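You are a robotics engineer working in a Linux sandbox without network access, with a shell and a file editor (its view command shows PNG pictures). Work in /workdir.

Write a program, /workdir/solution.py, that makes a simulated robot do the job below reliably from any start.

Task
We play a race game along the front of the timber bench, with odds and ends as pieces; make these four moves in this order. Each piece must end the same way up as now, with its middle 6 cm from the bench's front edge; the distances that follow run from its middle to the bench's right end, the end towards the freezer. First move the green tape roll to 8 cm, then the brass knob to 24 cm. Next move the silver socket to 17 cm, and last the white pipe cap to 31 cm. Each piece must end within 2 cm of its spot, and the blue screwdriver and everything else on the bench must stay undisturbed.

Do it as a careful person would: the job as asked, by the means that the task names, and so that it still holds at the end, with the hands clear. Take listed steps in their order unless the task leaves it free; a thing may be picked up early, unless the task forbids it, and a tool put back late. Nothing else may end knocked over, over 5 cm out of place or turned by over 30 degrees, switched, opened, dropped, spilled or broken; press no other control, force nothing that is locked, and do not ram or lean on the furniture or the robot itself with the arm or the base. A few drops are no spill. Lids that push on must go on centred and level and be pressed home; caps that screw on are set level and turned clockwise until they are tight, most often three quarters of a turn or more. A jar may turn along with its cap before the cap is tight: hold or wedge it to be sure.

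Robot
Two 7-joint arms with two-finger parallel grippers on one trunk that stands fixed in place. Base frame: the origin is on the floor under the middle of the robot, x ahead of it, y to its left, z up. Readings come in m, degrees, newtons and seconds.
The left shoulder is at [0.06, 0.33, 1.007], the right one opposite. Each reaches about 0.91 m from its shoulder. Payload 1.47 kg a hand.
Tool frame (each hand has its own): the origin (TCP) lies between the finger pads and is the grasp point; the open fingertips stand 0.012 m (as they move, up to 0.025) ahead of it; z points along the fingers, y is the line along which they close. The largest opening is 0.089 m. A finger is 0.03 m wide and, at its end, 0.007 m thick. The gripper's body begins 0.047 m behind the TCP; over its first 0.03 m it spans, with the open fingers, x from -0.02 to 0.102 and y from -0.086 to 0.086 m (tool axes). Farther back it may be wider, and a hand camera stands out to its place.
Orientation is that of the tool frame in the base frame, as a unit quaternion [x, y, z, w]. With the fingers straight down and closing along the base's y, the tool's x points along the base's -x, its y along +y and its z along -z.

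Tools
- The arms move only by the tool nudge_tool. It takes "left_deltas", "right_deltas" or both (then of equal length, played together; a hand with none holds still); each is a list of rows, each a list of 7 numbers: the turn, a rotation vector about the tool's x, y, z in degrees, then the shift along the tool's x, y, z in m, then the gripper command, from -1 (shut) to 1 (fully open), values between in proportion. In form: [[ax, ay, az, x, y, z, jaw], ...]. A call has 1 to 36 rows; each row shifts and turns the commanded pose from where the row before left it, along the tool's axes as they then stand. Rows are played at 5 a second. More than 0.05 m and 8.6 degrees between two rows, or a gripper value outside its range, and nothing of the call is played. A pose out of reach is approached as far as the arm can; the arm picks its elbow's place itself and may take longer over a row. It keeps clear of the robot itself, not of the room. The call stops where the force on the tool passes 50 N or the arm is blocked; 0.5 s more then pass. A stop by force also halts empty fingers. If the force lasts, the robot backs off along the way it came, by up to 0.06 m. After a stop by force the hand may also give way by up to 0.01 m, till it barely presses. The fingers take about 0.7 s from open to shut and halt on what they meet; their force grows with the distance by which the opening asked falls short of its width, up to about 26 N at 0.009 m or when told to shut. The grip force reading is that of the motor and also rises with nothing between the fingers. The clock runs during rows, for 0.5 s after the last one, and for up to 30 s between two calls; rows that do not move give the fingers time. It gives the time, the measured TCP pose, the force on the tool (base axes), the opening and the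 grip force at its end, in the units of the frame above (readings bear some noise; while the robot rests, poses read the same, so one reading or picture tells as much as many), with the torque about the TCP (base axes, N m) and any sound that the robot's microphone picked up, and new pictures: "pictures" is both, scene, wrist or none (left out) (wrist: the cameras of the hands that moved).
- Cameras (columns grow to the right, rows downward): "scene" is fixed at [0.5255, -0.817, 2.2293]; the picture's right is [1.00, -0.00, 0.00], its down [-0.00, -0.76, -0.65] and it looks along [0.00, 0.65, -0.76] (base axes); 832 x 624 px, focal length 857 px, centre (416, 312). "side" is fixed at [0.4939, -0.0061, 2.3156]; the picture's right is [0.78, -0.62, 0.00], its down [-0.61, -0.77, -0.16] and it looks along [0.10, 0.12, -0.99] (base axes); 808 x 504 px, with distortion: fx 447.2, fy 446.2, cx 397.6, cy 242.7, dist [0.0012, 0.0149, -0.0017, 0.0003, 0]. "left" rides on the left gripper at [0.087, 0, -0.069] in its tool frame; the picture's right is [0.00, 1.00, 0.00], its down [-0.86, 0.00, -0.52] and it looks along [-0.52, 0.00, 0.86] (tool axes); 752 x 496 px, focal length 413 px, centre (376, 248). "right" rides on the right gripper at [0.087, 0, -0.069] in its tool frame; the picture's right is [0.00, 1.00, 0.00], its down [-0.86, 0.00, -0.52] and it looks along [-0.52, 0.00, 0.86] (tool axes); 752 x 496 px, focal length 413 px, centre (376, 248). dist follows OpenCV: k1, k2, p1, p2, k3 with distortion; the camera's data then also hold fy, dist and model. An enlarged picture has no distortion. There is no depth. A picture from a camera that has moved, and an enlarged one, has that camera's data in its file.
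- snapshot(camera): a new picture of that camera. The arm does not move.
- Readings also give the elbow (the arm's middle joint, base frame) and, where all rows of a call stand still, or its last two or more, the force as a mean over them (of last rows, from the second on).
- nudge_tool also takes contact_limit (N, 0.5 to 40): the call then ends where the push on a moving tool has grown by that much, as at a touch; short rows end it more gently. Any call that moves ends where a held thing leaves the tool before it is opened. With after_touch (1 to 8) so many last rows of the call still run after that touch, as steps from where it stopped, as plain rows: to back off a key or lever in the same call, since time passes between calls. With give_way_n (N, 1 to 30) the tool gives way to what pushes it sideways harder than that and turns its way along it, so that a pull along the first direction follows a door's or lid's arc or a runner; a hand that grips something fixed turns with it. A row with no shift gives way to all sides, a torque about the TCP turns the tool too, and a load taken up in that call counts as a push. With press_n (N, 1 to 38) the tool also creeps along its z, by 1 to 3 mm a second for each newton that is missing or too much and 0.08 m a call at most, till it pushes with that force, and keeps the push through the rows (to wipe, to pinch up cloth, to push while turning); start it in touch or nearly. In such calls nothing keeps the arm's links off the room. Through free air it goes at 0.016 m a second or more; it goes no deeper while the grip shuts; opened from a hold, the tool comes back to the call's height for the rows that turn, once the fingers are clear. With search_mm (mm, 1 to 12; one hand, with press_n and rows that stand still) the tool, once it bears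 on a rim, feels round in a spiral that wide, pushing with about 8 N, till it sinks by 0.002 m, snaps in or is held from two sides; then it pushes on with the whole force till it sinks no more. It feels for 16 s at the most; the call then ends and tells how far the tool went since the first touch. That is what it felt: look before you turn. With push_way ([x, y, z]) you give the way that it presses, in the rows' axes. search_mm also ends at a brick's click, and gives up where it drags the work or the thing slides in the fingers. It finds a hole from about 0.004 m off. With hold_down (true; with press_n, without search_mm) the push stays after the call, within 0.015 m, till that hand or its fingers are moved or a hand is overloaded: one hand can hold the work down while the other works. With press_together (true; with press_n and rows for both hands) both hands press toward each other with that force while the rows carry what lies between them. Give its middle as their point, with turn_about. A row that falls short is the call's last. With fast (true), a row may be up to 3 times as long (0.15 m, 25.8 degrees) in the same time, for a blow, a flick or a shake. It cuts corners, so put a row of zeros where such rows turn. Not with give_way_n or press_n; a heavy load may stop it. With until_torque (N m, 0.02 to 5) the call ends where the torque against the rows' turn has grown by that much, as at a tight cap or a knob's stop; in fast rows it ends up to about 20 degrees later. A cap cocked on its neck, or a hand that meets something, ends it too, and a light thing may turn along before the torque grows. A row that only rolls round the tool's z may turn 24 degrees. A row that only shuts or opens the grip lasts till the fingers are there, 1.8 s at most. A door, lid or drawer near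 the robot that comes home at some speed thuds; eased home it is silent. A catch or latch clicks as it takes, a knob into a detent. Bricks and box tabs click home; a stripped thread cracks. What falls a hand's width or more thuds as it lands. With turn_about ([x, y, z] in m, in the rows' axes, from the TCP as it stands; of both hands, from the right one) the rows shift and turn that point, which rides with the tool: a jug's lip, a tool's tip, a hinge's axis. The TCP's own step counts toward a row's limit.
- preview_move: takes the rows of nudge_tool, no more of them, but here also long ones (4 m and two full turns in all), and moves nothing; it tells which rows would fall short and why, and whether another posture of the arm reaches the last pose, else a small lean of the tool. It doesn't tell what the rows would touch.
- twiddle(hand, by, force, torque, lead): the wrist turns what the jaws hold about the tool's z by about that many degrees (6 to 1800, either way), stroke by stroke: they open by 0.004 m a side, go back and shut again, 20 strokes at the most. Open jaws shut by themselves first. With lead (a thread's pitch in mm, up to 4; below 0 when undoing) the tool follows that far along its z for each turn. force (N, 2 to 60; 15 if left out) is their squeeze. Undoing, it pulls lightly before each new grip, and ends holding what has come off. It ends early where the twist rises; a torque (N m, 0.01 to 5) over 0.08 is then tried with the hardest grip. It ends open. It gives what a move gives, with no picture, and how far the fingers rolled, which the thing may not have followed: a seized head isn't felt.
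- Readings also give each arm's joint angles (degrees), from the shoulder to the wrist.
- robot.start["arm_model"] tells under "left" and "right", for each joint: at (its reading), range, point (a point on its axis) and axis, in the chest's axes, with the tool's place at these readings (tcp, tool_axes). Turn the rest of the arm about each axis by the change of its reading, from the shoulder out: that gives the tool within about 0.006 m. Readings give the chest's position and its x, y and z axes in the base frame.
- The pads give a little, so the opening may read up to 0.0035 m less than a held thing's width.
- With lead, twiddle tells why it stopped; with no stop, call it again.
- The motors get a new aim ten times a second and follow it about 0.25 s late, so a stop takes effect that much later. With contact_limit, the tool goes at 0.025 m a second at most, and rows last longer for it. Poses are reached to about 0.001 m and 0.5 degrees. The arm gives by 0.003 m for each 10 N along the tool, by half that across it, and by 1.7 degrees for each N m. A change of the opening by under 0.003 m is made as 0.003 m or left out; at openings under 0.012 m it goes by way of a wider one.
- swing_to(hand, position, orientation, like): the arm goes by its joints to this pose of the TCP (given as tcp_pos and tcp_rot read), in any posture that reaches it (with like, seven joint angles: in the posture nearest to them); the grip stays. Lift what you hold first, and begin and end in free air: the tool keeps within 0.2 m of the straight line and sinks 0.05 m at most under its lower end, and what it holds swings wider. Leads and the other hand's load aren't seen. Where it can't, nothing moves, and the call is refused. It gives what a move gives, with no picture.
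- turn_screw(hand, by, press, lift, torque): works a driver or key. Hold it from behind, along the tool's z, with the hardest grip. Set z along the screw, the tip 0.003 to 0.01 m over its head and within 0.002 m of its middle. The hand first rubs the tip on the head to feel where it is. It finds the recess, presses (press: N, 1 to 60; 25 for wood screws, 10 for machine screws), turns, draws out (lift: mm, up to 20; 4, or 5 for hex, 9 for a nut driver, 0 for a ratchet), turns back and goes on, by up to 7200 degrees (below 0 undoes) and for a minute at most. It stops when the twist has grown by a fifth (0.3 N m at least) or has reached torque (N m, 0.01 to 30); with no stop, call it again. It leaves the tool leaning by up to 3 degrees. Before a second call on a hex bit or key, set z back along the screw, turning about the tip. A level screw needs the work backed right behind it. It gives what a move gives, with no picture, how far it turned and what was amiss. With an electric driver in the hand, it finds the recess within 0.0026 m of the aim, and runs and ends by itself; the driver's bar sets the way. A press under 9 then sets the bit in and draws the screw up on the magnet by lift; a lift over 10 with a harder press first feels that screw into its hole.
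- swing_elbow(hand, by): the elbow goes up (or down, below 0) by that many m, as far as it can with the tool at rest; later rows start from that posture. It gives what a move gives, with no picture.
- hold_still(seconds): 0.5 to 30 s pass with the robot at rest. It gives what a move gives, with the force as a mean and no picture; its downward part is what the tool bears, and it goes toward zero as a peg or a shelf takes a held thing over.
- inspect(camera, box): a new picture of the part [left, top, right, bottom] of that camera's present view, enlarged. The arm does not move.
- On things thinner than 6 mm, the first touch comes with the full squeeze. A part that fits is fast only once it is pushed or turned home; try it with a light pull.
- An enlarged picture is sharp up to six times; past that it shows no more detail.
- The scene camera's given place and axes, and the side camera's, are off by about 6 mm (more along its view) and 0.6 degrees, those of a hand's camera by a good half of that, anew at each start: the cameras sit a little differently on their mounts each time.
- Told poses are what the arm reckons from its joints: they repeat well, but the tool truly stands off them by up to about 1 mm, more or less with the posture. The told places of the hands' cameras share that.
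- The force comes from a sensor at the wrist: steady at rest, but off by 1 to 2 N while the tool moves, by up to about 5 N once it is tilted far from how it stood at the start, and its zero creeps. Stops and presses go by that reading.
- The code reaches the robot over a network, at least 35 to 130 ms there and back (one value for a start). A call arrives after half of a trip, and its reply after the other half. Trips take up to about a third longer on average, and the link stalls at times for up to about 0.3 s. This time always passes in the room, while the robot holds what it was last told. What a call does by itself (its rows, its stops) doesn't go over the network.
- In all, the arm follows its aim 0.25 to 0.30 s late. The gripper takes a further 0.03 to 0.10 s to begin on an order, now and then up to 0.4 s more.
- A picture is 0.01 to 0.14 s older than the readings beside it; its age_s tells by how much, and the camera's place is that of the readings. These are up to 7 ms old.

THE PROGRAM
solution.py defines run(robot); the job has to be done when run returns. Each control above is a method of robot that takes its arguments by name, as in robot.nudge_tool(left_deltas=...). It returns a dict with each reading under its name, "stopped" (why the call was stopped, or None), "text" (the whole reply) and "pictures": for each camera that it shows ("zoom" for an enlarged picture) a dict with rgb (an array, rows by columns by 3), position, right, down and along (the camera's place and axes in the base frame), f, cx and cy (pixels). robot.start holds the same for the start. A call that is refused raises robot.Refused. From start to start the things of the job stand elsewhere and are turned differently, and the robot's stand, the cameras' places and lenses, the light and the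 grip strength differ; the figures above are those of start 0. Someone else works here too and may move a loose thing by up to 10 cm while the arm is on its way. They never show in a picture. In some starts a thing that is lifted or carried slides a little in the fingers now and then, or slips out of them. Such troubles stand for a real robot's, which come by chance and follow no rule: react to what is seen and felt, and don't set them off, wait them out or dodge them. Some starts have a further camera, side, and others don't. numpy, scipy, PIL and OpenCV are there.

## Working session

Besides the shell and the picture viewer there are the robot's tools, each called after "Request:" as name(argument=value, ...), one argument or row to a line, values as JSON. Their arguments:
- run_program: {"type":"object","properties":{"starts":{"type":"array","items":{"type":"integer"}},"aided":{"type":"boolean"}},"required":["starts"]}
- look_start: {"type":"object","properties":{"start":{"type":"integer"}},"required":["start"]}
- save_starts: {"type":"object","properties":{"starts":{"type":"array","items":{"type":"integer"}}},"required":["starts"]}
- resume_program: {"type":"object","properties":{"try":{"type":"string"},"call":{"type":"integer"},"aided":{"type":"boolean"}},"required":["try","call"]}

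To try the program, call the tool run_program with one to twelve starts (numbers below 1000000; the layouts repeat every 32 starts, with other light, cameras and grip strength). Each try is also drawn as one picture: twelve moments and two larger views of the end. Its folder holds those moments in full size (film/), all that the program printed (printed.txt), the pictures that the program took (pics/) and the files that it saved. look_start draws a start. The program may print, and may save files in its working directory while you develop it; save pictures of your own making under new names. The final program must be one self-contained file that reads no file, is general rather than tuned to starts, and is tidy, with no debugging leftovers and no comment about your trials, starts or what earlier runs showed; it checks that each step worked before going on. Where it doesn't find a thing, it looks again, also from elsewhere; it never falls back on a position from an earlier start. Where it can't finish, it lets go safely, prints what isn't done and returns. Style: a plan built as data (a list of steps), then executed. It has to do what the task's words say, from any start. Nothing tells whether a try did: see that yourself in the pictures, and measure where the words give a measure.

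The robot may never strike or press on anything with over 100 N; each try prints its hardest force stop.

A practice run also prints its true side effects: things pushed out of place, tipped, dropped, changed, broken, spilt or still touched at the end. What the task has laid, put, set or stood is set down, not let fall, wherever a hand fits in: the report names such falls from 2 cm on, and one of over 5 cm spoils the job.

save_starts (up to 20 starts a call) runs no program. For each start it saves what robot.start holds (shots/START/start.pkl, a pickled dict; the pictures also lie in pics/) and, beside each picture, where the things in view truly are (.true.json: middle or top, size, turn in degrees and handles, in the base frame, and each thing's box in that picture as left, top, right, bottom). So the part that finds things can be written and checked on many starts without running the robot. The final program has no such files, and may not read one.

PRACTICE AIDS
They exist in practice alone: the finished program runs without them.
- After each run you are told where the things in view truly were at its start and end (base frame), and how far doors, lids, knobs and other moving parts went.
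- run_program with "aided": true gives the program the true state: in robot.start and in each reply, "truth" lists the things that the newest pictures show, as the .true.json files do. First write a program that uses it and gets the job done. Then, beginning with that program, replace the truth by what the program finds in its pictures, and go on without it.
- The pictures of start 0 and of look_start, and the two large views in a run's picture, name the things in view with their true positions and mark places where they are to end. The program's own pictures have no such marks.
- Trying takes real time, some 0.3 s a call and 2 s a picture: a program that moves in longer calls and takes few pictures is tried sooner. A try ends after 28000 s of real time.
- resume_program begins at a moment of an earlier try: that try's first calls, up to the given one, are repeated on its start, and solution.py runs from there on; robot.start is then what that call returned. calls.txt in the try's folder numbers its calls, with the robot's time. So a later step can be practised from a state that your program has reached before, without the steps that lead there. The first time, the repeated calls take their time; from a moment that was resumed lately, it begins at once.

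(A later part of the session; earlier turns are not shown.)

Request:
save_starts(
  starts=[20,21,22,23,24,25,26,27,28,29,30,31,32,33,34,35,36,37,38,39],
)

```text
shots/20: start.pkl, pics/000_scene.true.json, pics/000_right.true.json, pics/000_left.true.json, pics/000_side.true.json
shots/21: start.pkl, pics/000_scene.true.json, pics/000_right.true.json, pics/000_left.true.json, pics/000_side.true.json
shots/22: start.pkl, pics/000_scene.true.json, pics/000_right.true.json, pics/000_left.true.json, pics/000_side.true.json
shots/23: start.pkl, pics/000_scene.true.json, pics/000_right.true.json, pics/000_left.true.json, pics/000_side.true.json
shots/24: start.pkl, pics/000_scene.true.json, pics/000_right.true.json, pics/000_left.true.json, pics/000_side.true.json
shots/25: start.pkl, pics/000_scene.true.json, pics/000_right.true.json, pics/000_left.true.json, pics/000_side.true.json
shots/26: start.pkl, pics/000_scene.true.json, pics/000_right.true.json, pics/000_left.true.json, pics/000_side.true.json
shots/27: start.pkl, pics/000_scene.true.json, pics/000_right.true.json, pics/000_left.true.json, pics/000_side.true.json
shots/28: start.pkl, pics/000_scene.true.json, pics/000_right.true.json, pics/000_left.true.json, pics/000_side.true.json
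shots/29: start.pkl, pics/000_scene.true.json, pics/000_right.true.json, pics/000_left.true.json, pics/000_side.true.json
shots/30: start.pkl, pics/000_scene.true.json, pics/000_right.true.json, pics/000_left.true.json, pics/000_side.true.json
shots/31: start.pkl, pics/000_scene.true.json, pics/000_right.true.json, pics/000_left.true.json, pics/000_side.true.json
shots/32: start.pkl, pics/000_scene.true.json, pics/000_right.true.json, pics/000_left.true.json, pics/000_side.true.json
shots/33: start.pkl, pics/000_scene.true.json, pics/000_right.true.json, pics/000_left.true.json, pics/000_side.true.json
shots/34: start.pkl, pics/000_scene.true.json, pics/000_right.true.json, pics/000_left.true.json, pics/000_side.true.json
shots/35: start.pkl, pics/000_scene.true.json, pics/000_right.true.json, pics/000_left.true.json, pics/000_side.true.json
shots/36: start.pkl, pics/000_scene.true.json, pics/000_right.true.json, pics/000_left.true.json, pics/000_side.true.json
shots/37: start.pkl, pics/000_scene.true.json, pics/000_right.true.json, pics/000_left.true.json, pics/000_side.true.json
shots/38: start.pkl, pics/000_scene.true.json, pics/000_right.true.json, pics/000_left.true.json, pics/000_side.true.json
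shots/39: start.pkl, pics/000_scene.true.json, pics/000_right.true.json, pics/000_left.true.json, pics/000_side.true.json
```

```bash
cd /workdir; mkdir -p dev viz; cat > dev/mont.py <<'E'
import sys,cv2,numpy as np
def mont(files,out,cols,w=None,labels=None):
    ims=[cv2.imread(f) if isinstance(f,str) else f for f in files]
    ims=[i if i is not None else np.zeros((100,100,3),np.uint8) for i in ims]
    w=w or ims[0].shape[1]; h=int(ims[0].shape[0]*w/ims[0].shape[1])
    ims=[cv2.resize(i,(w,h),interpolation=cv2.INTER_AREA if w<i.shape[1] else cv2.INTER_CUBIC) for i in ims]
    if labels:
        for i,l in zip(ims,labels): cv2.putText(i,str(l),(5,18),0,0.6,(0,0,255),2)
    while len(ims)%cols: ims.append(np.zeros_like(ims[0]))
    cv2.imwrite(out,np.vstack([np.hstack(ims[i:i+cols]) for i in range(0,len(ims),cols)]))
E
cd dev; python3 -c "
from mont import *
for k in range(3):
    r=range(1+6*k,7+6*k)
    mont([f'../shots/{s}/pics/000_scene.png' for s in r],f'../viz/sc{k}.png',3,w=660,labels=r)
"
```

```text
(no output)
```

View /workdir/viz/sc0.png

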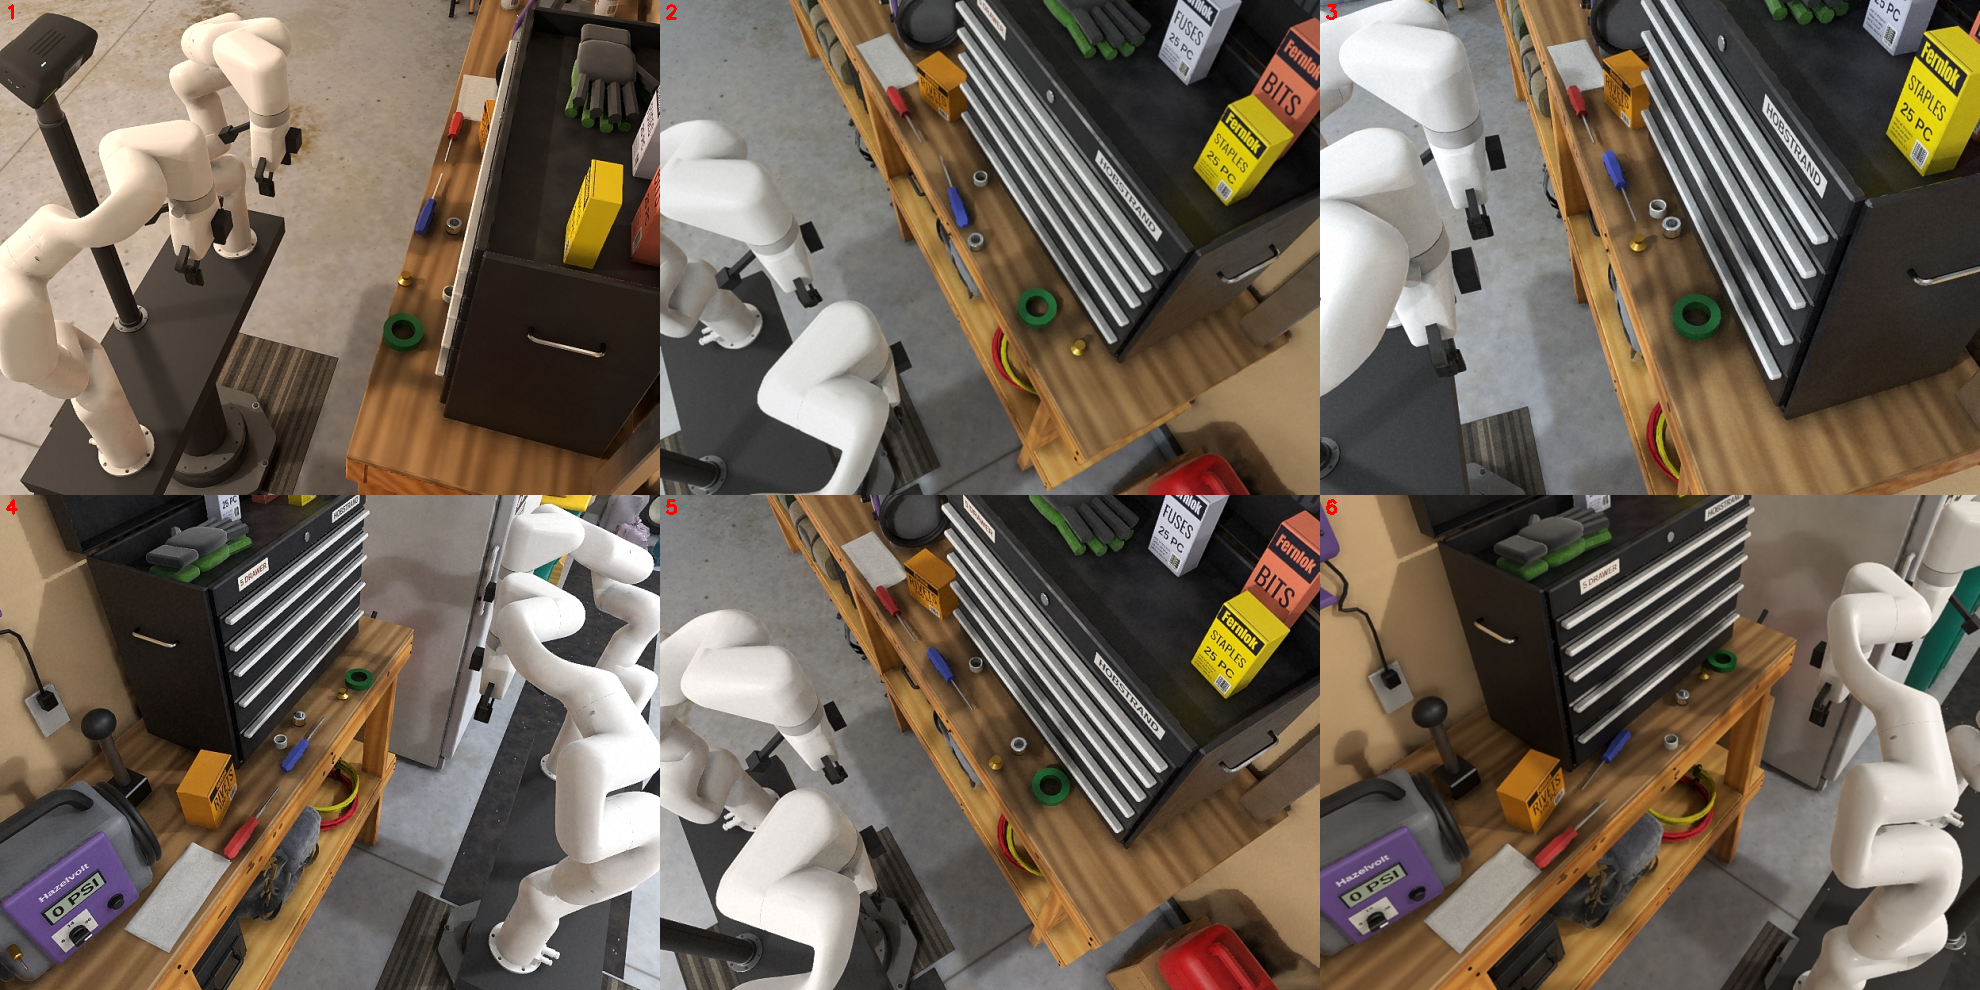

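View /workdir/viz/sc1.png

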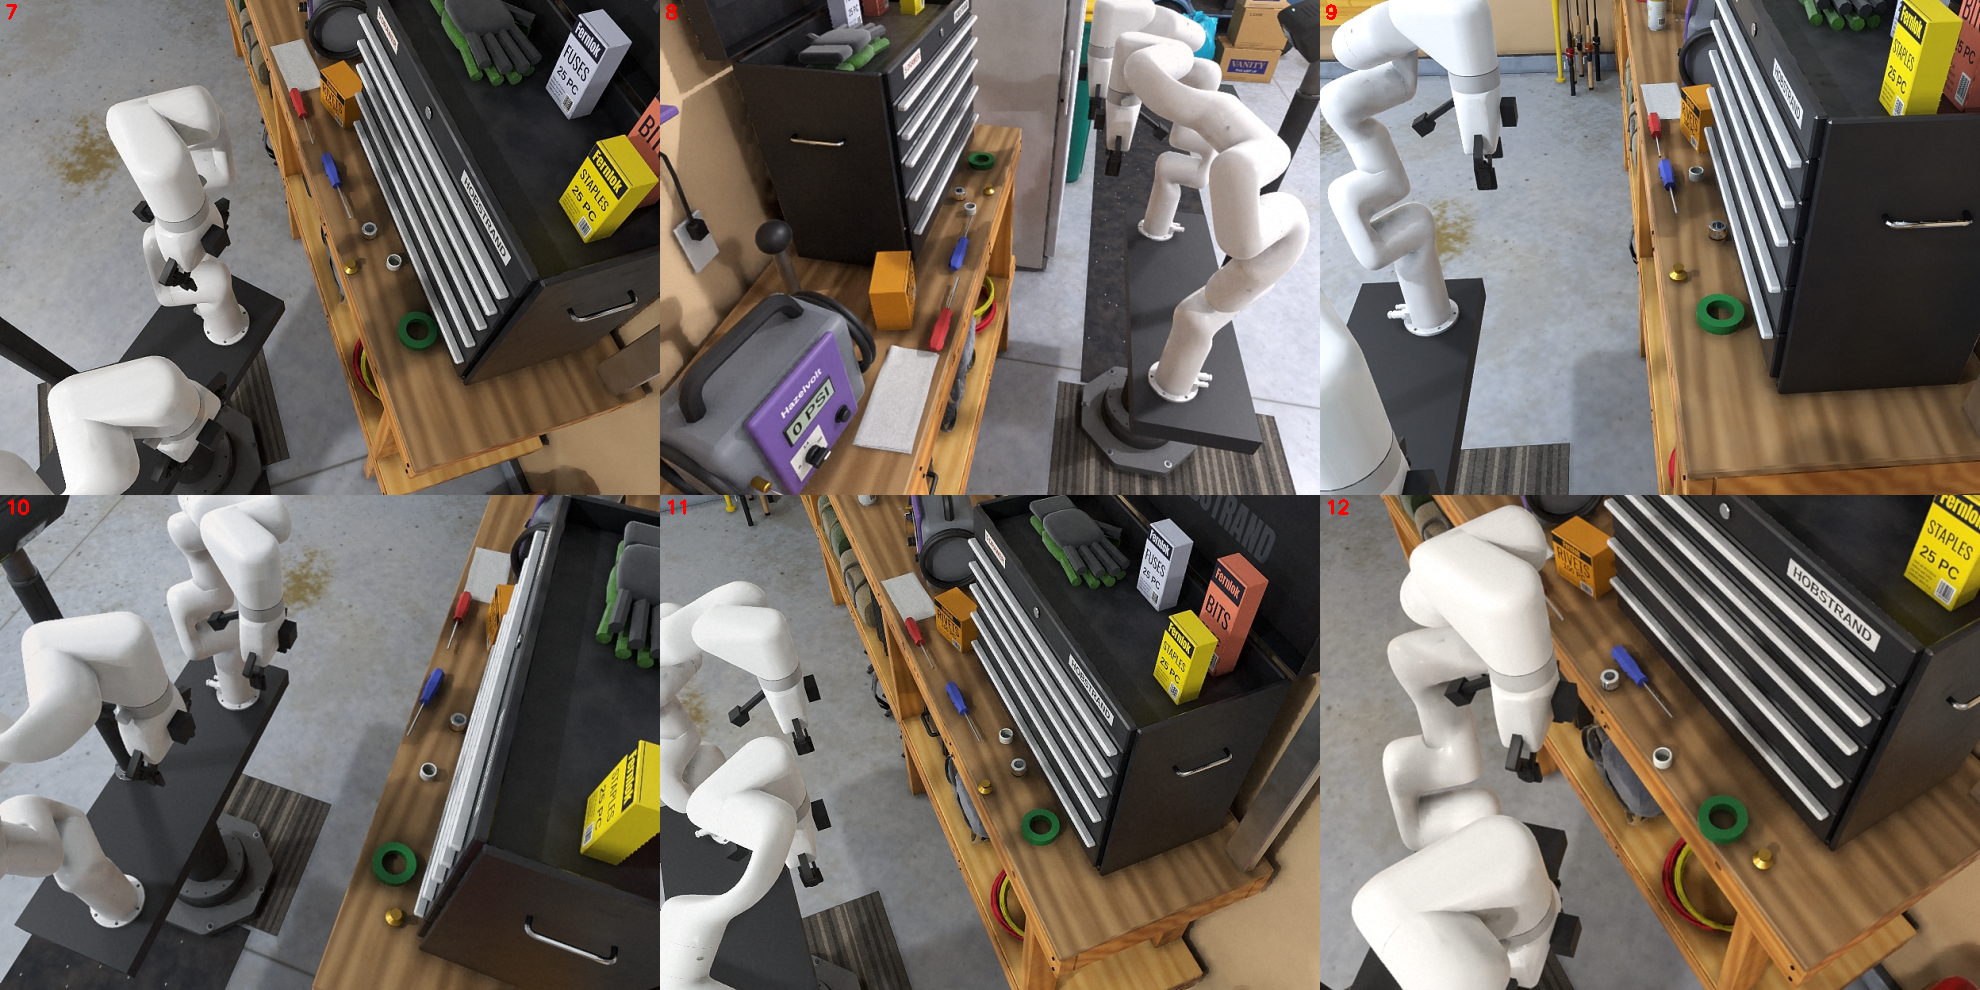

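View /workdir/viz/sc2.png

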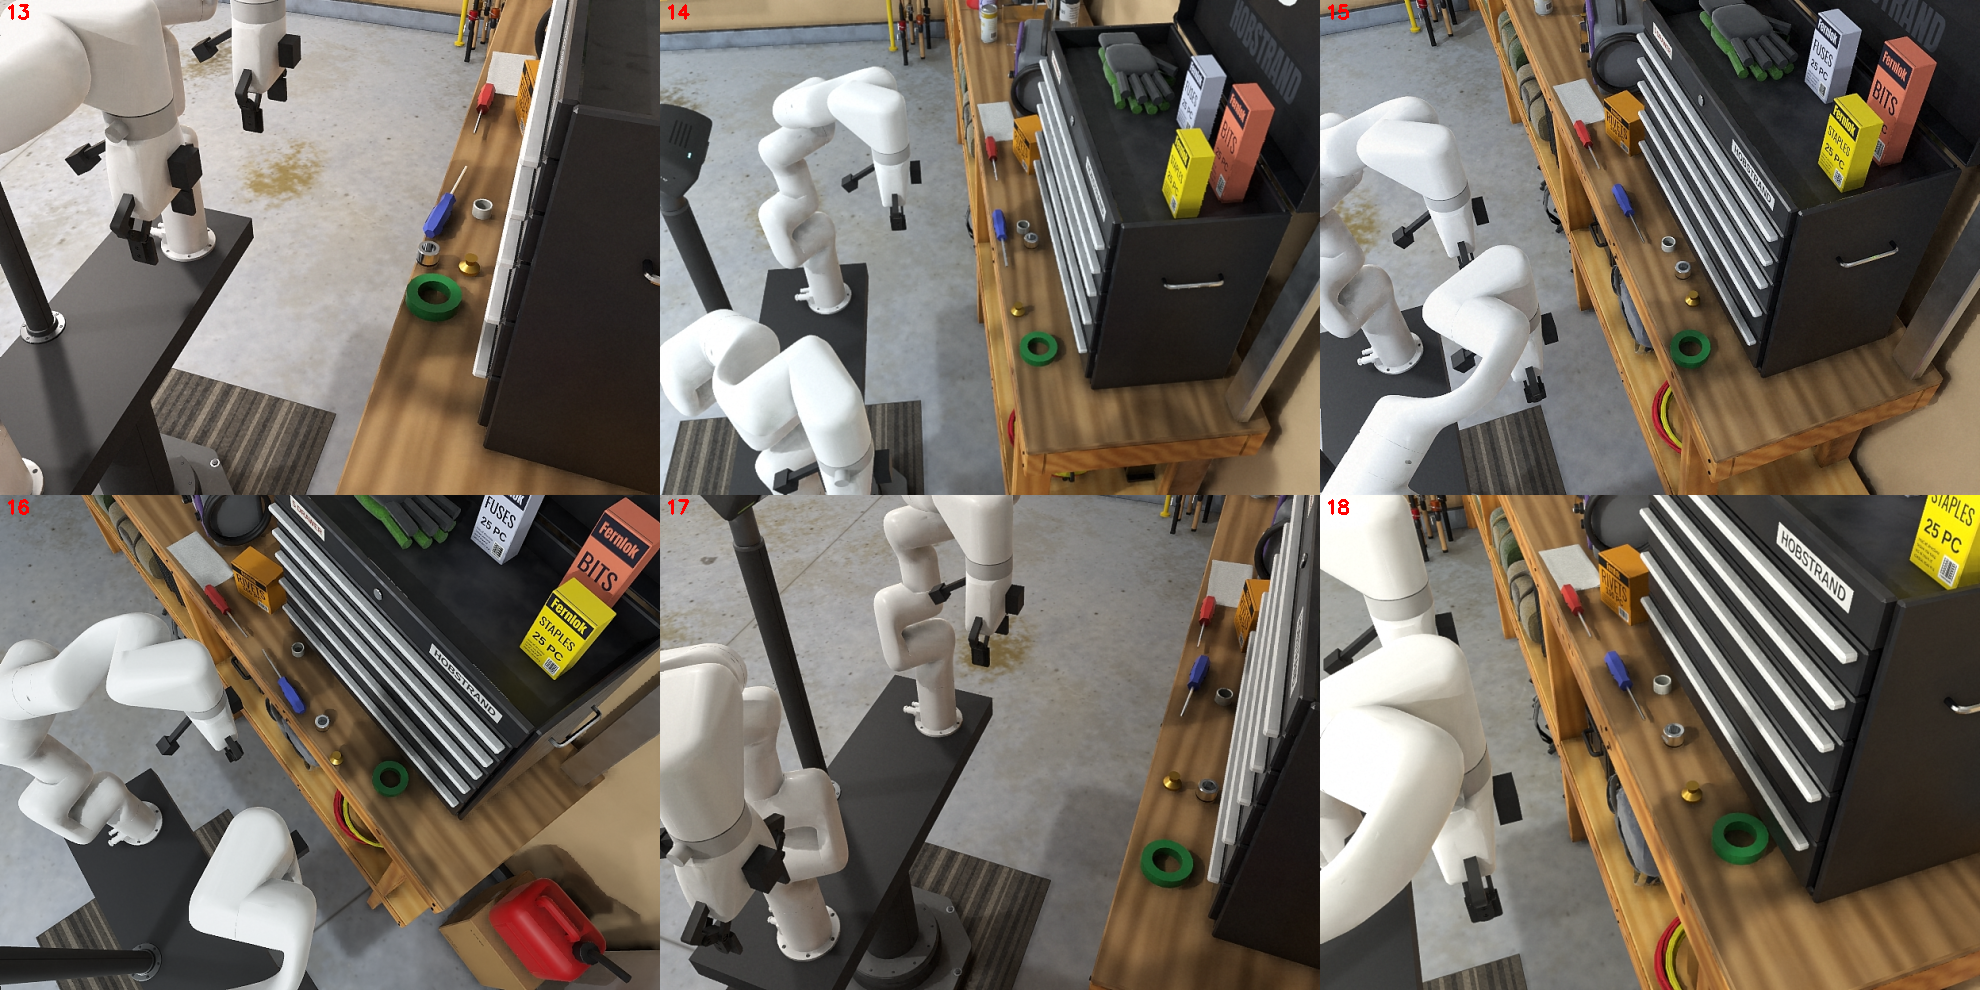

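```bash
cd /workdir; python3 -c "
import json,pickle,glob
for s in range(40):
    d=pickle.load(open(f'shots/{s}/start.pkl','rb'))
    T={}
    for f in glob.glob(f'shots/{s}/pics/*.true.json'):
        for t in json.load(open(f))['things']: T[t['name']]=t
    print(s, list(d['pictures']), 'L',d['left_tcp_pos'],d['left_tcp_rot'],'R',d['right_tcp_pos'],d['right_tcp_rot'])
    print('    ',' '.join(f\"{n[:7]}:{t['centre'][0]:.3f},{t['centre'][1]:.3f}\"+(f\"({t['yaw']})\" if n=='screwdriver' else '') for n,t in T.items() if 'size' in t), [ (n[12:],t.get('handles'),t.get('axis')) for n,t in T.items() if 'size' not in t][:1])
"; python3 -c "
import json,glob
T={}
for f in glob.glob('/workdir/shots/16/pics/*.true.json'):
    for t in json.load(open(f))['things']: T[t['name']]=t
for t in T.values(): print(t)
"
```

```text
0 ['scene', 'right', 'left', 'side'] L [0.2932, 0.1297, 1.3] [0.0, 1.0, 0.0, 0.0] R [0.2809, -0.1536, 1.2966] [0.0, 1.0, 0.0, 0.0]
     tape ro:0.655,-0.098 cabinet:0.601,0.090 socket:0.696,0.010 pipe ca:0.684,0.369 screwdr:0.621,0.249(88.0) []
1 ['scene', 'right', 'left', 'side'] L [0.304, 0.1012, 1.277] [0.0, 1.0, 0.0, 0.0] R [0.2741, -0.1657, 1.3105] [0.0, 1.0, 0.0, 0.0]
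     tape ro:0.620,-0.064 cabinet:0.595,0.068 socket:0.667,0.242 pipe ca:0.694,0.055 screwdr:0.604,0.306(86.0) []
2 ['scene', 'right', 'left', 'side'] L [0.3125, 0.071, 1.285] [0.0, 1.0, 0.0, 0.001] R [0.3583, -0.157, 1.2565] [0.0, 1.0, 0.001, 0.001]
     tape ro:0.693,-0.095 cabinet:0.725,-0.206 socket:0.650,0.096 pipe ca:0.738,0.244 screwdr:0.665,0.244(81.0) []
3 ['scene', 'right', 'left', 'side'] L [0.314, 0.0616, 1.2561] [0.001, 1.0, 0.0, 0.0] R [0.2564, -0.1924, 1.3191] [0.001, 1.0, 0.0, -0.001]
     tape ro:0.615,-0.112 cabinet:0.570,0.067 socket:0.637,0.080 pipe ca:0.630,0.138 screwdr:0.580,0.214(-90.0) [('second drawer', [[0.656, 0.01, 1.263]], [-1.0, 0.0, 0.0])]
4 ['scene', 'right', 'left', 'side'] L [0.3012, 0.1091, 1.2557] [0.001, 1.0, 0.0, 0.0] R [0.3488, -0.1779, 1.2562] [0.0, 1.0, -0.001, 0.0]
     tape ro:0.672,-0.050 cabinet:0.682,0.035 socket:0.733,0.181 pipe ca:0.736,0.270 screwdr:0.680,0.246(-90.0) []
5 ['scene', 'right', 'left', 'side'] L [0.3127, 0.0684, 1.2881] [0.002, 1.0, 0.0, 0.0] R [0.2758, -0.1628, 1.3251] [0.0, 1.0, 0.001, 0.002]
     tape ro:0.676,-0.129 cabinet:0.608,-0.021 socket:0.668,-0.017 pipe ca:0.701,0.218 screwdr:0.630,0.212(-90.0) []
6 ['scene', 'right', 'left', 'side'] L [0.3126, 0.0708, 1.2941] [0.0, 1.0, 0.0, 0.0] R [0.2623, -0.1834, 1.3212] [0.0, 1.0, -0.001, 0.0]
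     tape ro:0.686,-0.155 cabinet:0.692,-0.073 socket:0.677,0.041 pipe ca:0.609,0.177 screwdr:0.689,0.317(101.0) []
7 ['scene', 'right', 'left', 'side'] L [0.1906, 0.2578, 1.3442] [-0.001, 1.0, 0.001, -0.001] R [0.3184, 0.032, 1.2558] [0.0, 1.0, 0.0, 0.0]
     tape ro:0.542,0.420 cabinet:0.353,0.487 socket:0.350,0.585 pipe ca:0.433,0.542 screwdr:0.225,0.666(-45.0) []
8 ['scene', 'right', 'left', 'side'] L [0.3004, 0.1113, 1.2563] [0.0, 1.0, 0.001, 0.001] R [0.3499, -0.1752, 1.2563] [0.001, 1.0, 0.0, 0.0]
     tape ro:0.667,-0.124 cabinet:0.614,0.033 socket:0.687,0.077 pipe ca:0.645,0.132 screwdr:0.630,0.268(-90.0) []
9 ['scene', 'right', 'left', 'side'] L [0.2943, 0.1244, 1.2777] [0.002, 1.0, 0.0, 0.0] R [0.2744, -0.5306, 1.2559] [0.001, 1.0, 0.0, 0.0]
     tape ro:0.668,-0.050 cabinet:0.609,0.057 socket:0.697,0.169 pipe ca:0.683,0.380 screwdr:0.621,0.331(-88.0) []
10 ['scene', 'right', 'left', 'side'] L [0.3096, 0.0815, 1.2558] [0.001, 1.0, 0.0, 0.0] R [0.262, -0.1846, 1.3142] [0.001, 1.0, 0.0, 0.0]
     tape ro:0.646,-0.141 cabinet:0.676,-0.233 socket:0.681,0.206 pipe ca:0.654,0.070 screwdr:0.600,0.234(-95.0) []
11 ['scene', 'right', 'left', 'side'] L [0.3081, 0.0876, 1.2987] [0.0, 1.0, 0.0, 0.0] R [0.259, -0.1893, 1.3027] [0.0, 1.0, 0.0, 0.0]
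     tape ro:0.714,-0.171 cabinet:0.645,-0.034 socket:0.732,-0.017 pipe ca:0.744,0.081 screwdr:0.680,0.185(-90.0) []
12 ['scene', 'right', 'left', 'side'] L [0.2458, 0.3051, 1.3185] [-0.001, 1.0, -0.001, 0.0] R [0.3151, 0.0567, 1.2562] [0.0, 1.0, 0.0, 0.0]
     tape ro:0.494,0.378 cabinet:0.567,0.323 socket:0.243,0.617 pipe ca:0.375,0.472 screwdr:0.303,0.629(-45.0) [('third drawer', [[0.421, 0.577, 1.343]], [-0.71, -0.71, 0.0])]
13 ['scene', 'right', 'left', 'side'] L [0.3637, 0.1445, 1.2558] [0.0, 1.0, 0.0, 0.0] R [0.3561, -0.1614, 1.2555] [0.0, 1.0, -0.001, 0.0]
     tape ro:0.674,0.002 cabinet:0.713,0.084 socket:0.648,0.083 pipe ca:0.710,0.228 screwdr:0.652,0.235(83.0) []
14 ['scene', 'right', 'left', 'side'] L [0.3102, 0.0811, 1.2862] [0.0, 1.0, 0.0, 0.0] R [0.2476, -0.5552, 1.2775] [0.0, 1.0, 0.0, 0.0]
     tape ro:0.587,-0.161 cabinet:0.558,-0.050 socket:0.618,0.159 pipe ca:0.606,0.216 screwdr:0.548,0.180(-90.0) [('third drawer', [[0.656, 0.06, 1.343]], [-1.0, 0.0, 0.0])]
15 ['scene', 'right', 'left', 'side'] L [0.3038, 0.0998, 1.2829] [0.0, 1.0, 0.0, 0.0] R [0.3566, -0.1627, 1.2565] [0.001, 1.0, 0.001, 0.001]
     tape ro:0.673,-0.112 cabinet:0.725,0.000 socket:0.732,0.075 pipe ca:0.732,0.161 screwdr:0.680,0.280(-90.0) []
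16 ['scene', 'right', 'left', 'side'] L [0.353, 0.1693, 1.2564] [-0.002, 1.0, -0.001, -0.002] R [0.2972, -0.1183, 1.2919] [0.0, 1.0, 0.0, -0.001]
     tape ro:0.615,-0.055 cabinet:0.548,0.056 socket:0.571,0.143 pipe ca:0.643,0.347 screwdr:0.561,0.297(85.0) [('second drawer', [[0.656, 0.11, 1.263]], [-1.0, 0.0, 0.0])]
17 ['scene', 'right', 'left', 'side'] L [0.315, 0.0589, 1.2561] [0.0, 1.0, 0.0, 0.0] R [0.2499, -0.5541, 1.2987] [0.0, 1.0, 0.0, 0.0]
     tape ro:0.695,-0.169 cabinet:0.675,0.006 socket:0.734,-0.001 pipe ca:0.732,0.263 screwdr:0.670,0.271(-95.0) []
18 ['scene', 'right', 'left', 'side'] L [0.3076, 0.0898, 1.2559] [0.0, 1.0, 0.0, 0.0] R [0.3269, -0.2157, 1.2558] [0.0, 1.0, 0.0, -0.001]
     tape ro:0.679,-0.141 cabinet:0.647,-0.038 socket:0.663,0.084 pipe ca:0.693,0.222 screwdr:0.630,0.237(-90.0) []
19 ['scene', 'right', 'left', 'side'] L [0.3137, 0.067, 1.2832] [-0.001, 1.0, 0.001, 0.0] R [0.2531, -0.1968, 1.2989] [0.0, 1.0, 0.0, 0.0]
     tape ro:0.570,-0.174 cabinet:0.566,0.006 socket:0.635,0.019 pipe ca:0.628,0.076 screwdr:0.585,0.247(-127.0) [('third drawer', [[0.656, 0.01, 1.343]], [-1.0, 0.0, 0.0])]
20 ['scene', 'right', 'left', 'side'] L [0.3066, 0.0932, 1.2562] [0.0, 1.0, 0.0, 0.0] R [0.3302, -0.2109, 1.2562] [0.0, 1.0, 0.0, 0.0]
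     tape ro:0.617,-0.135 cabinet:0.581,-0.013 socket:0.650,-0.040 pipe ca:0.564,0.045 screwdr:0.584,0.199(107.0) [('second drawer', [[0.656, 0.06, 1.263]], [-1.0, 0.0, 0.0])]
21 ['scene', 'right', 'left', 'side'] L [0.4593, 0.0576, 1.2552] [-0.001, 1.0, 0.001, -0.001] R [0.3396, -0.1955, 1.2563] [-0.001, 1.0, 0.0, 0.002]
     tape ro:0.625,-0.226 cabinet:0.618,-0.043 socket:0.609,0.226 pipe ca:0.691,-0.048 screwdr:0.665,0.180(-90.0) [('second drawer', [[0.706, 0.06, 1.263]], [-1.0, 0.0, 0.0])]
22 ['scene', 'right', 'left', 'side'] L [0.2891, 0.1357, 1.3022] [0.001, 1.0, 0.0, -0.003] R [0.29, -0.1367, 1.2868] [0.001, 1.0, 0.0, 0.0]
     tape ro:0.668,-0.091 cabinet:0.662,0.008 socket:0.628,0.127 pipe ca:0.688,0.240 screwdr:0.630,0.292(-90.0) []
23 ['scene', 'right', 'left', 'side'] L [0.3062, 0.0948, 1.277] [0.0, 1.0, 0.0, 0.0] R [0.3372, -0.1987, 1.2557] [0.0, 1.0, 0.0, -0.001]
     tape ro:0.627,-0.090 cabinet:0.640,0.010 socket:0.615,0.106 pipe ca:0.579,0.019 screwdr:0.789,-0.210(0.0) [('third drawer', [[0.656, 0.06, 1.343]], [-1.0, 0.0, 0.0])]
24 ['scene', 'right', 'left', 'side'] L [0.3098, 0.0834, 1.2556] [-0.002, 1.0, 0.0, 0.0] R [0.3592, -0.1563, 1.256] [0.001, 1.0, 0.0, 0.0]
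     tape ro:0.630,-0.073 cabinet:0.669,0.033 socket:0.649,0.142 pipe ca:0.698,0.263 screwdr:0.630,0.323(-90.0) []
25 ['scene', 'right', 'left', 'side'] L [0.296, 0.1229, 1.3141] [0.0, 1.0, 0.0, 0.0] R [0.3485, -0.1778, 1.2561] [0.0, 1.0, 0.0, 0.0]
     tape ro:0.618,-0.121 cabinet:0.560,0.045 socket:0.646,0.036 pipe ca:0.580,0.137 screwdr:0.572,0.317(-86.0) []
26 ['scene', 'right', 'left', 'side'] L [0.3618, 0.4775, 1.2562] [0.0, 1.0, -0.001, 0.0] R [0.3175, 0.0426, 1.2555] [-0.001, 1.0, 0.0, 0.0]
     tape ro:0.504,0.422 cabinet:0.401,0.470 socket:0.309,0.535 pipe ca:0.426,0.552 screwdr:0.218,0.633(128.0) work gl:0.443,0.827 hardwar:0.696,0.520 [('second drawer', [[0.421, 0.577, 1.263]], [-0.71, -0.71, 0.0])]
27 ['scene', 'right', 'left', 'side'] L [0.3008, 0.1098, 1.2558] [0.0, 1.0, 0.0, 0.0] R [0.2431, -0.5599, 1.2904] [0.001, 1.0, 0.0, 0.001]
     tape ro:0.710,-0.234 cabinet:0.650,-0.093 socket:0.734,-0.026 pipe ca:0.647,0.176 screwdr:0.737,0.185(-82.0) []
28 ['scene', 'right', 'left', 'side'] L [0.3026, 0.1043, 1.2983] [0.0, 1.0, 0.0, 0.0] R [0.3381, -0.1977, 1.2561] [0.0, 1.0, 0.0, 0.0]
     tape ro:0.637,-0.135 cabinet:0.640,-0.023 socket:0.692,0.065 pipe ca:0.618,0.054 screwdr:0.691,0.347(-97.0) []
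29 ['scene', 'right', 'left', 'side'] L [0.3138, 0.0688, 1.2563] [-0.003, 1.0, -0.001, 0.0] R [0.3389, -0.196, 1.2559] [-0.001, 1.0, 0.0, 0.0]
     tape ro:0.628,-0.172 cabinet:0.602,0.030 socket:0.687,0.047 pipe ca:0.599,0.133 screwdr:0.630,0.277(-90.0) []
30 ['scene', 'right', 'left', 'side'] L [0.3036, 0.1023, 1.2562] [0.0, 1.0, 0.0, 0.0] R [0.276, -0.1624, 1.3234] [0.001, 1.0, -0.001, -0.001]
     tape ro:0.689,-0.081 cabinet:0.614,0.018 socket:0.614,-0.091 pipe ca:0.657,0.079 screwdr:0.644,0.269(-126.0) []
31 ['scene', 'right', 'left', 'side'] L [0.316, -0.0514, 1.2564] [0.0, 1.0, -0.001, 0.0] R [0.1527, -0.6086, 1.2563] [0.0, 1.0, 0.0, 0.0]
     tape ro:0.401,-0.590 cabinet:0.484,-0.470 socket:0.546,-0.390 pipe ca:0.793,-0.254 screwdr:0.664,-0.297(-135.0) []
32 ['scene', 'right', 'left', 'side'] L [0.3583, 0.1584, 1.2556] [0.0, 1.0, 0.0, -0.001] R [0.2985, -0.1165, 1.3048] [0.001, 1.0, 0.001, 0.0]
     tape ro:0.655,-0.098 cabinet:0.601,0.090 socket:0.696,0.010 pipe ca:0.684,0.369 screwdr:0.621,0.249(88.0) [('second drawer', [[0.706, 0.11, 1.263]], [-1.0, 0.0, 0.0])]
33 ['scene', 'right', 'left', 'side'] L [0.3081, 0.0872, 1.2561] [0.0, 1.0, 0.0, 0.0] R [0.2864, -0.1424, 1.2939] [-0.001, 1.0, 0.0, 0.0]
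     tape ro:0.620,-0.064 cabinet:0.595,0.068 socket:0.667,0.242 pipe ca:0.694,0.055 screwdr:0.604,0.306(86.0) []
34 ['scene', 'right', 'left', 'side'] L [0.3052, 0.0965, 1.2561] [0.0, 1.0, 0.0, 0.0] R [0.2719, -0.1684, 1.3166] [-0.001, 1.0, 0.001, -0.001]
     tape ro:0.693,-0.095 cabinet:0.725,-0.206 socket:0.650,0.096 pipe ca:0.738,0.244 screwdr:0.665,0.244(81.0) []
35 ['scene', 'right', 'left', 'side'] L [0.309, 0.0864, 1.2559] [-0.001, 1.0, 0.001, 0.0] R [0.343, -0.1892, 1.2561] [0.0, 1.0, 0.0, 0.0]
     tape ro:0.615,-0.112 cabinet:0.570,0.067 socket:0.637,0.080 pipe ca:0.630,0.138 screwdr:0.580,0.214(-90.0) [('second drawer', [[0.656, 0.01, 1.263]], [-1.0, 0.0, 0.0])]
36 ['scene', 'right', 'left', 'side'] L [0.3558, 0.1637, 1.2558] [0.0, 1.0, 0.0, -0.001] R [0.2927, -0.1296, 1.2787] [0.0, 1.0, 0.0, 0.0]
     tape ro:0.672,-0.050 cabinet:0.682,0.035 socket:0.733,0.181 pipe ca:0.736,0.270 screwdr:0.680,0.246(-90.0) []
37 ['scene', 'right', 'left', 'side'] L [0.3137, 0.0656, 1.256] [-0.001, 1.0, 0.0, 0.001] R [0.261, -0.1857, 1.3188] [0.0, 1.0, 0.001, 0.0]
     tape ro:0.676,-0.129 cabinet:0.608,-0.021 socket:0.668,-0.017 pipe ca:0.701,0.218 screwdr:0.630,0.212(-90.0) []
38 ['scene', 'right', 'left', 'side'] L [0.3077, 0.0882, 1.2931] [0.0, 1.0, 0.0, 0.0] R [0.3316, -0.2089, 1.2559] [0.0, 1.0, 0.0, 0.0]
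     tape ro:0.686,-0.155 cabinet:0.692,-0.073 socket:0.677,0.041 pipe ca:0.609,0.177 screwdr:0.689,0.317(101.0) []
39 ['scene', 'right', 'left', 'side'] L [0.2385, 0.3111, 1.3195] [-0.001, 1.0, 0.0, 0.0] R [0.3195, 0.0215, 1.256] [-0.001, 1.0, 0.0, 0.0]
     tape ro:0.542,0.420 cabinet:0.353,0.487 socket:0.350,0.585 pipe ca:0.433,0.542 screwdr:0.225,0.666(-45.0) [('third drawer', [[0.421, 0.577, 1.343]], [-0.71, -0.71, 0.0])]
{'name': 'tape roll', 'centre': [0.615, -0.055, 1.08], 'size': [0.08, 0.08, 0.019], 'yaw': 155.0, 'tilt': 0, 'foot_top_z': [1.07, 1.089], 'box': [92, 395, 121, 435]}
{'name': 'cabinet knob', 'centre': [0.548, 0.056, 1.083], 'size': [0.032, 0.032, 0.027], 'yaw': 4.0, 'tilt': 0, 'foot_top_z': [1.07, 1.097], 'box': [229, 362, 268, 406]}
{'name': 'socket', 'centre': [0.571, 0.143, 1.085], 'size': [0.034, 0.034, 0.03], 'yaw': 96.0, 'tilt': 0, 'foot_top_z': [1.07, 1.1], 'box': [328, 379, 370, 432]}
{'name': 'pipe cap', 'centre': [0.643, 0.347, 1.081], 'size': [0.032, 0.032, 0.022], 'yaw': 174.0, 'tilt': 0, 'foot_top_z': [1.07, 1.092]}
{'name': 'screwdriver', 'centre': [0.561, 0.297, 1.085], 'size': [0.2, 0.032, 0.028], 'yaw': 85.0, 'tilt': 1, 'foot_top_z': [1.069, 1.1], 'box': [411, 372, 645, 414]}
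{'name': 'black chest second drawer', 'centre': [0.746, 0.11, 1.22], 'handles': [[0.656, 0.11, 1.263]], 'moves': 'slides', 'axis': [-1.0, 0.0, 0.0], 'now': 0.0, 'shut_open': [0.0, 0.213]}
{'name': 'black chest third drawer', 'centre': [0.748, 0.11, 1.305], 'handles': [[0.656, 0.11, 1.343]], 'moves': 'slides', 'axis': [-1.0, 0.0, 0.0], 'now': 0.0, 'shut_open': [0.0, 0.213]}
{'name': 'black chest bottom drawer', 'centre': [0.745, 0.11, 1.126], 'handles': [[0.656, 0.11, 1.173]], 'moves': 'slides', 'axis': [-1.0, 0.0, 0.0], 'now': 0.0, 'shut_open': [0.0, 0.213], 'box': [0, 473, 562, 496]}
{'name': 'black chest fourth drawer', 'centre': [0.751, 0.11, 1.377], 'handles': [[0.656, 0.11, 1.403]], 'moves': 'slides', 'axis': [-1.0, 0.0, 0.0], 'now': 0.0, 'shut_open': [0.0, 0.213]}
{'name': 'black chest top drawer', 'centre': [0.752, 0.11, 1.436], 'handles': [[0.656, 0.11, 1.461]], 'moves': 'slides', 'axis': [-1.0, 0.0, 0.0], 'now': 0.0, 'shut_open': [0.0, 0.213]}
```

Request:
look_start(
  start=7,
)

```text
clock: 0.0
left_tcp_pos: [0.1906, 0.2578, 1.3442]
left_tcp_rot: [-0.001, 1.0, 0.001, -0.001]
left_ft_force: [0.0, 0.0, 0.0]
left_torque: [0.0, 0.0, 0.0]
left_finger_gap: 0.0889
left_gripper_force: 0.0
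left_joint angles: [54.0, -30.9, -7.9, 72.5, -6.0, 138.1, -137.2]
left_elbow: [0.0041, 0.4202, 1.2851]
right_tcp_pos: [0.3184, 0.032, 1.2558]
right_tcp_rot: [0.0, 1.0, 0.0, 0.0]
right_ft_force: [0.0, 0.0, 0.0]
right_torque: [0.0, 0.0, 0.0]
right_finger_gap: 0.0889
right_gripper_force: 0.0
right_joint angles: [51.8, 7.1, 3.1, 58.7, -0.4, 114.3, -125.3]
right_elbow: [0.112, -0.2589, 1.2911]
chest position: [-0.0001, -0.0, 1.0071]
chest axes: [[1.0, 0.0004, 0.0], [-0.0004, 1.0, 0.0], [0.0, 0.0, 1.0]]
pictures: runs/003_start7/pics/000_scene.png, runs/003_start7/pics/000_right.png, runs/003_start7/pics/000_left.png, runs/003_start7/pics/000_side.png
```

View /workdir/runs/003_start7/pics/000_scene.png

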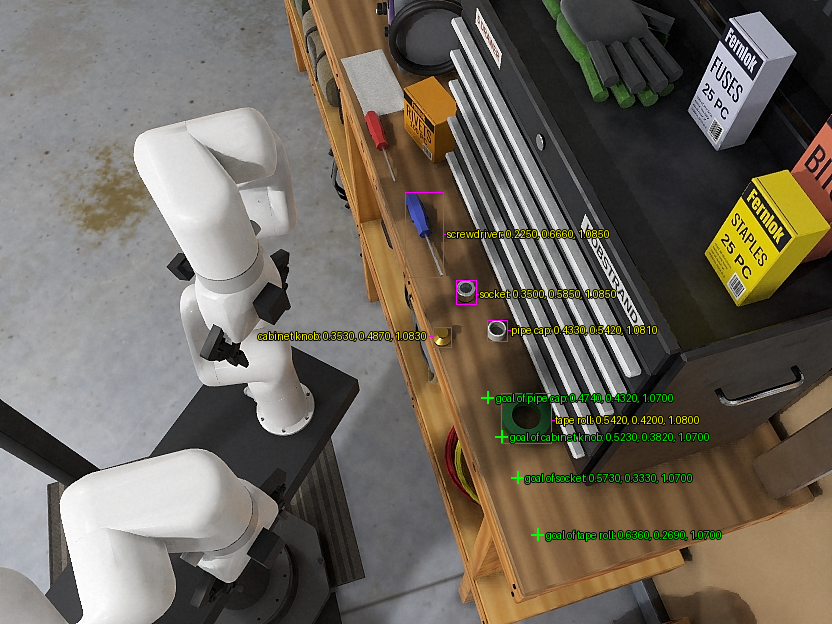

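```bash
cd /workdir/dev; python3 -c "
from mont import *
r=[21,23,26,27,30,31]
mont([f'../shots/{s}/pics/000_scene.png' for s in r],f'../viz/a.png',3,w=660,labels=r)
r=[7,12,21,23,26,31]
mont([f'../shots/{s}/pics/000_{c}.png' for s in r for c in ('left','right')],f'../viz/b.png',4,w=480,labels=[f'{s}{c}' for s in r for c in 'LR'])
"
```

```text
(no output)
```

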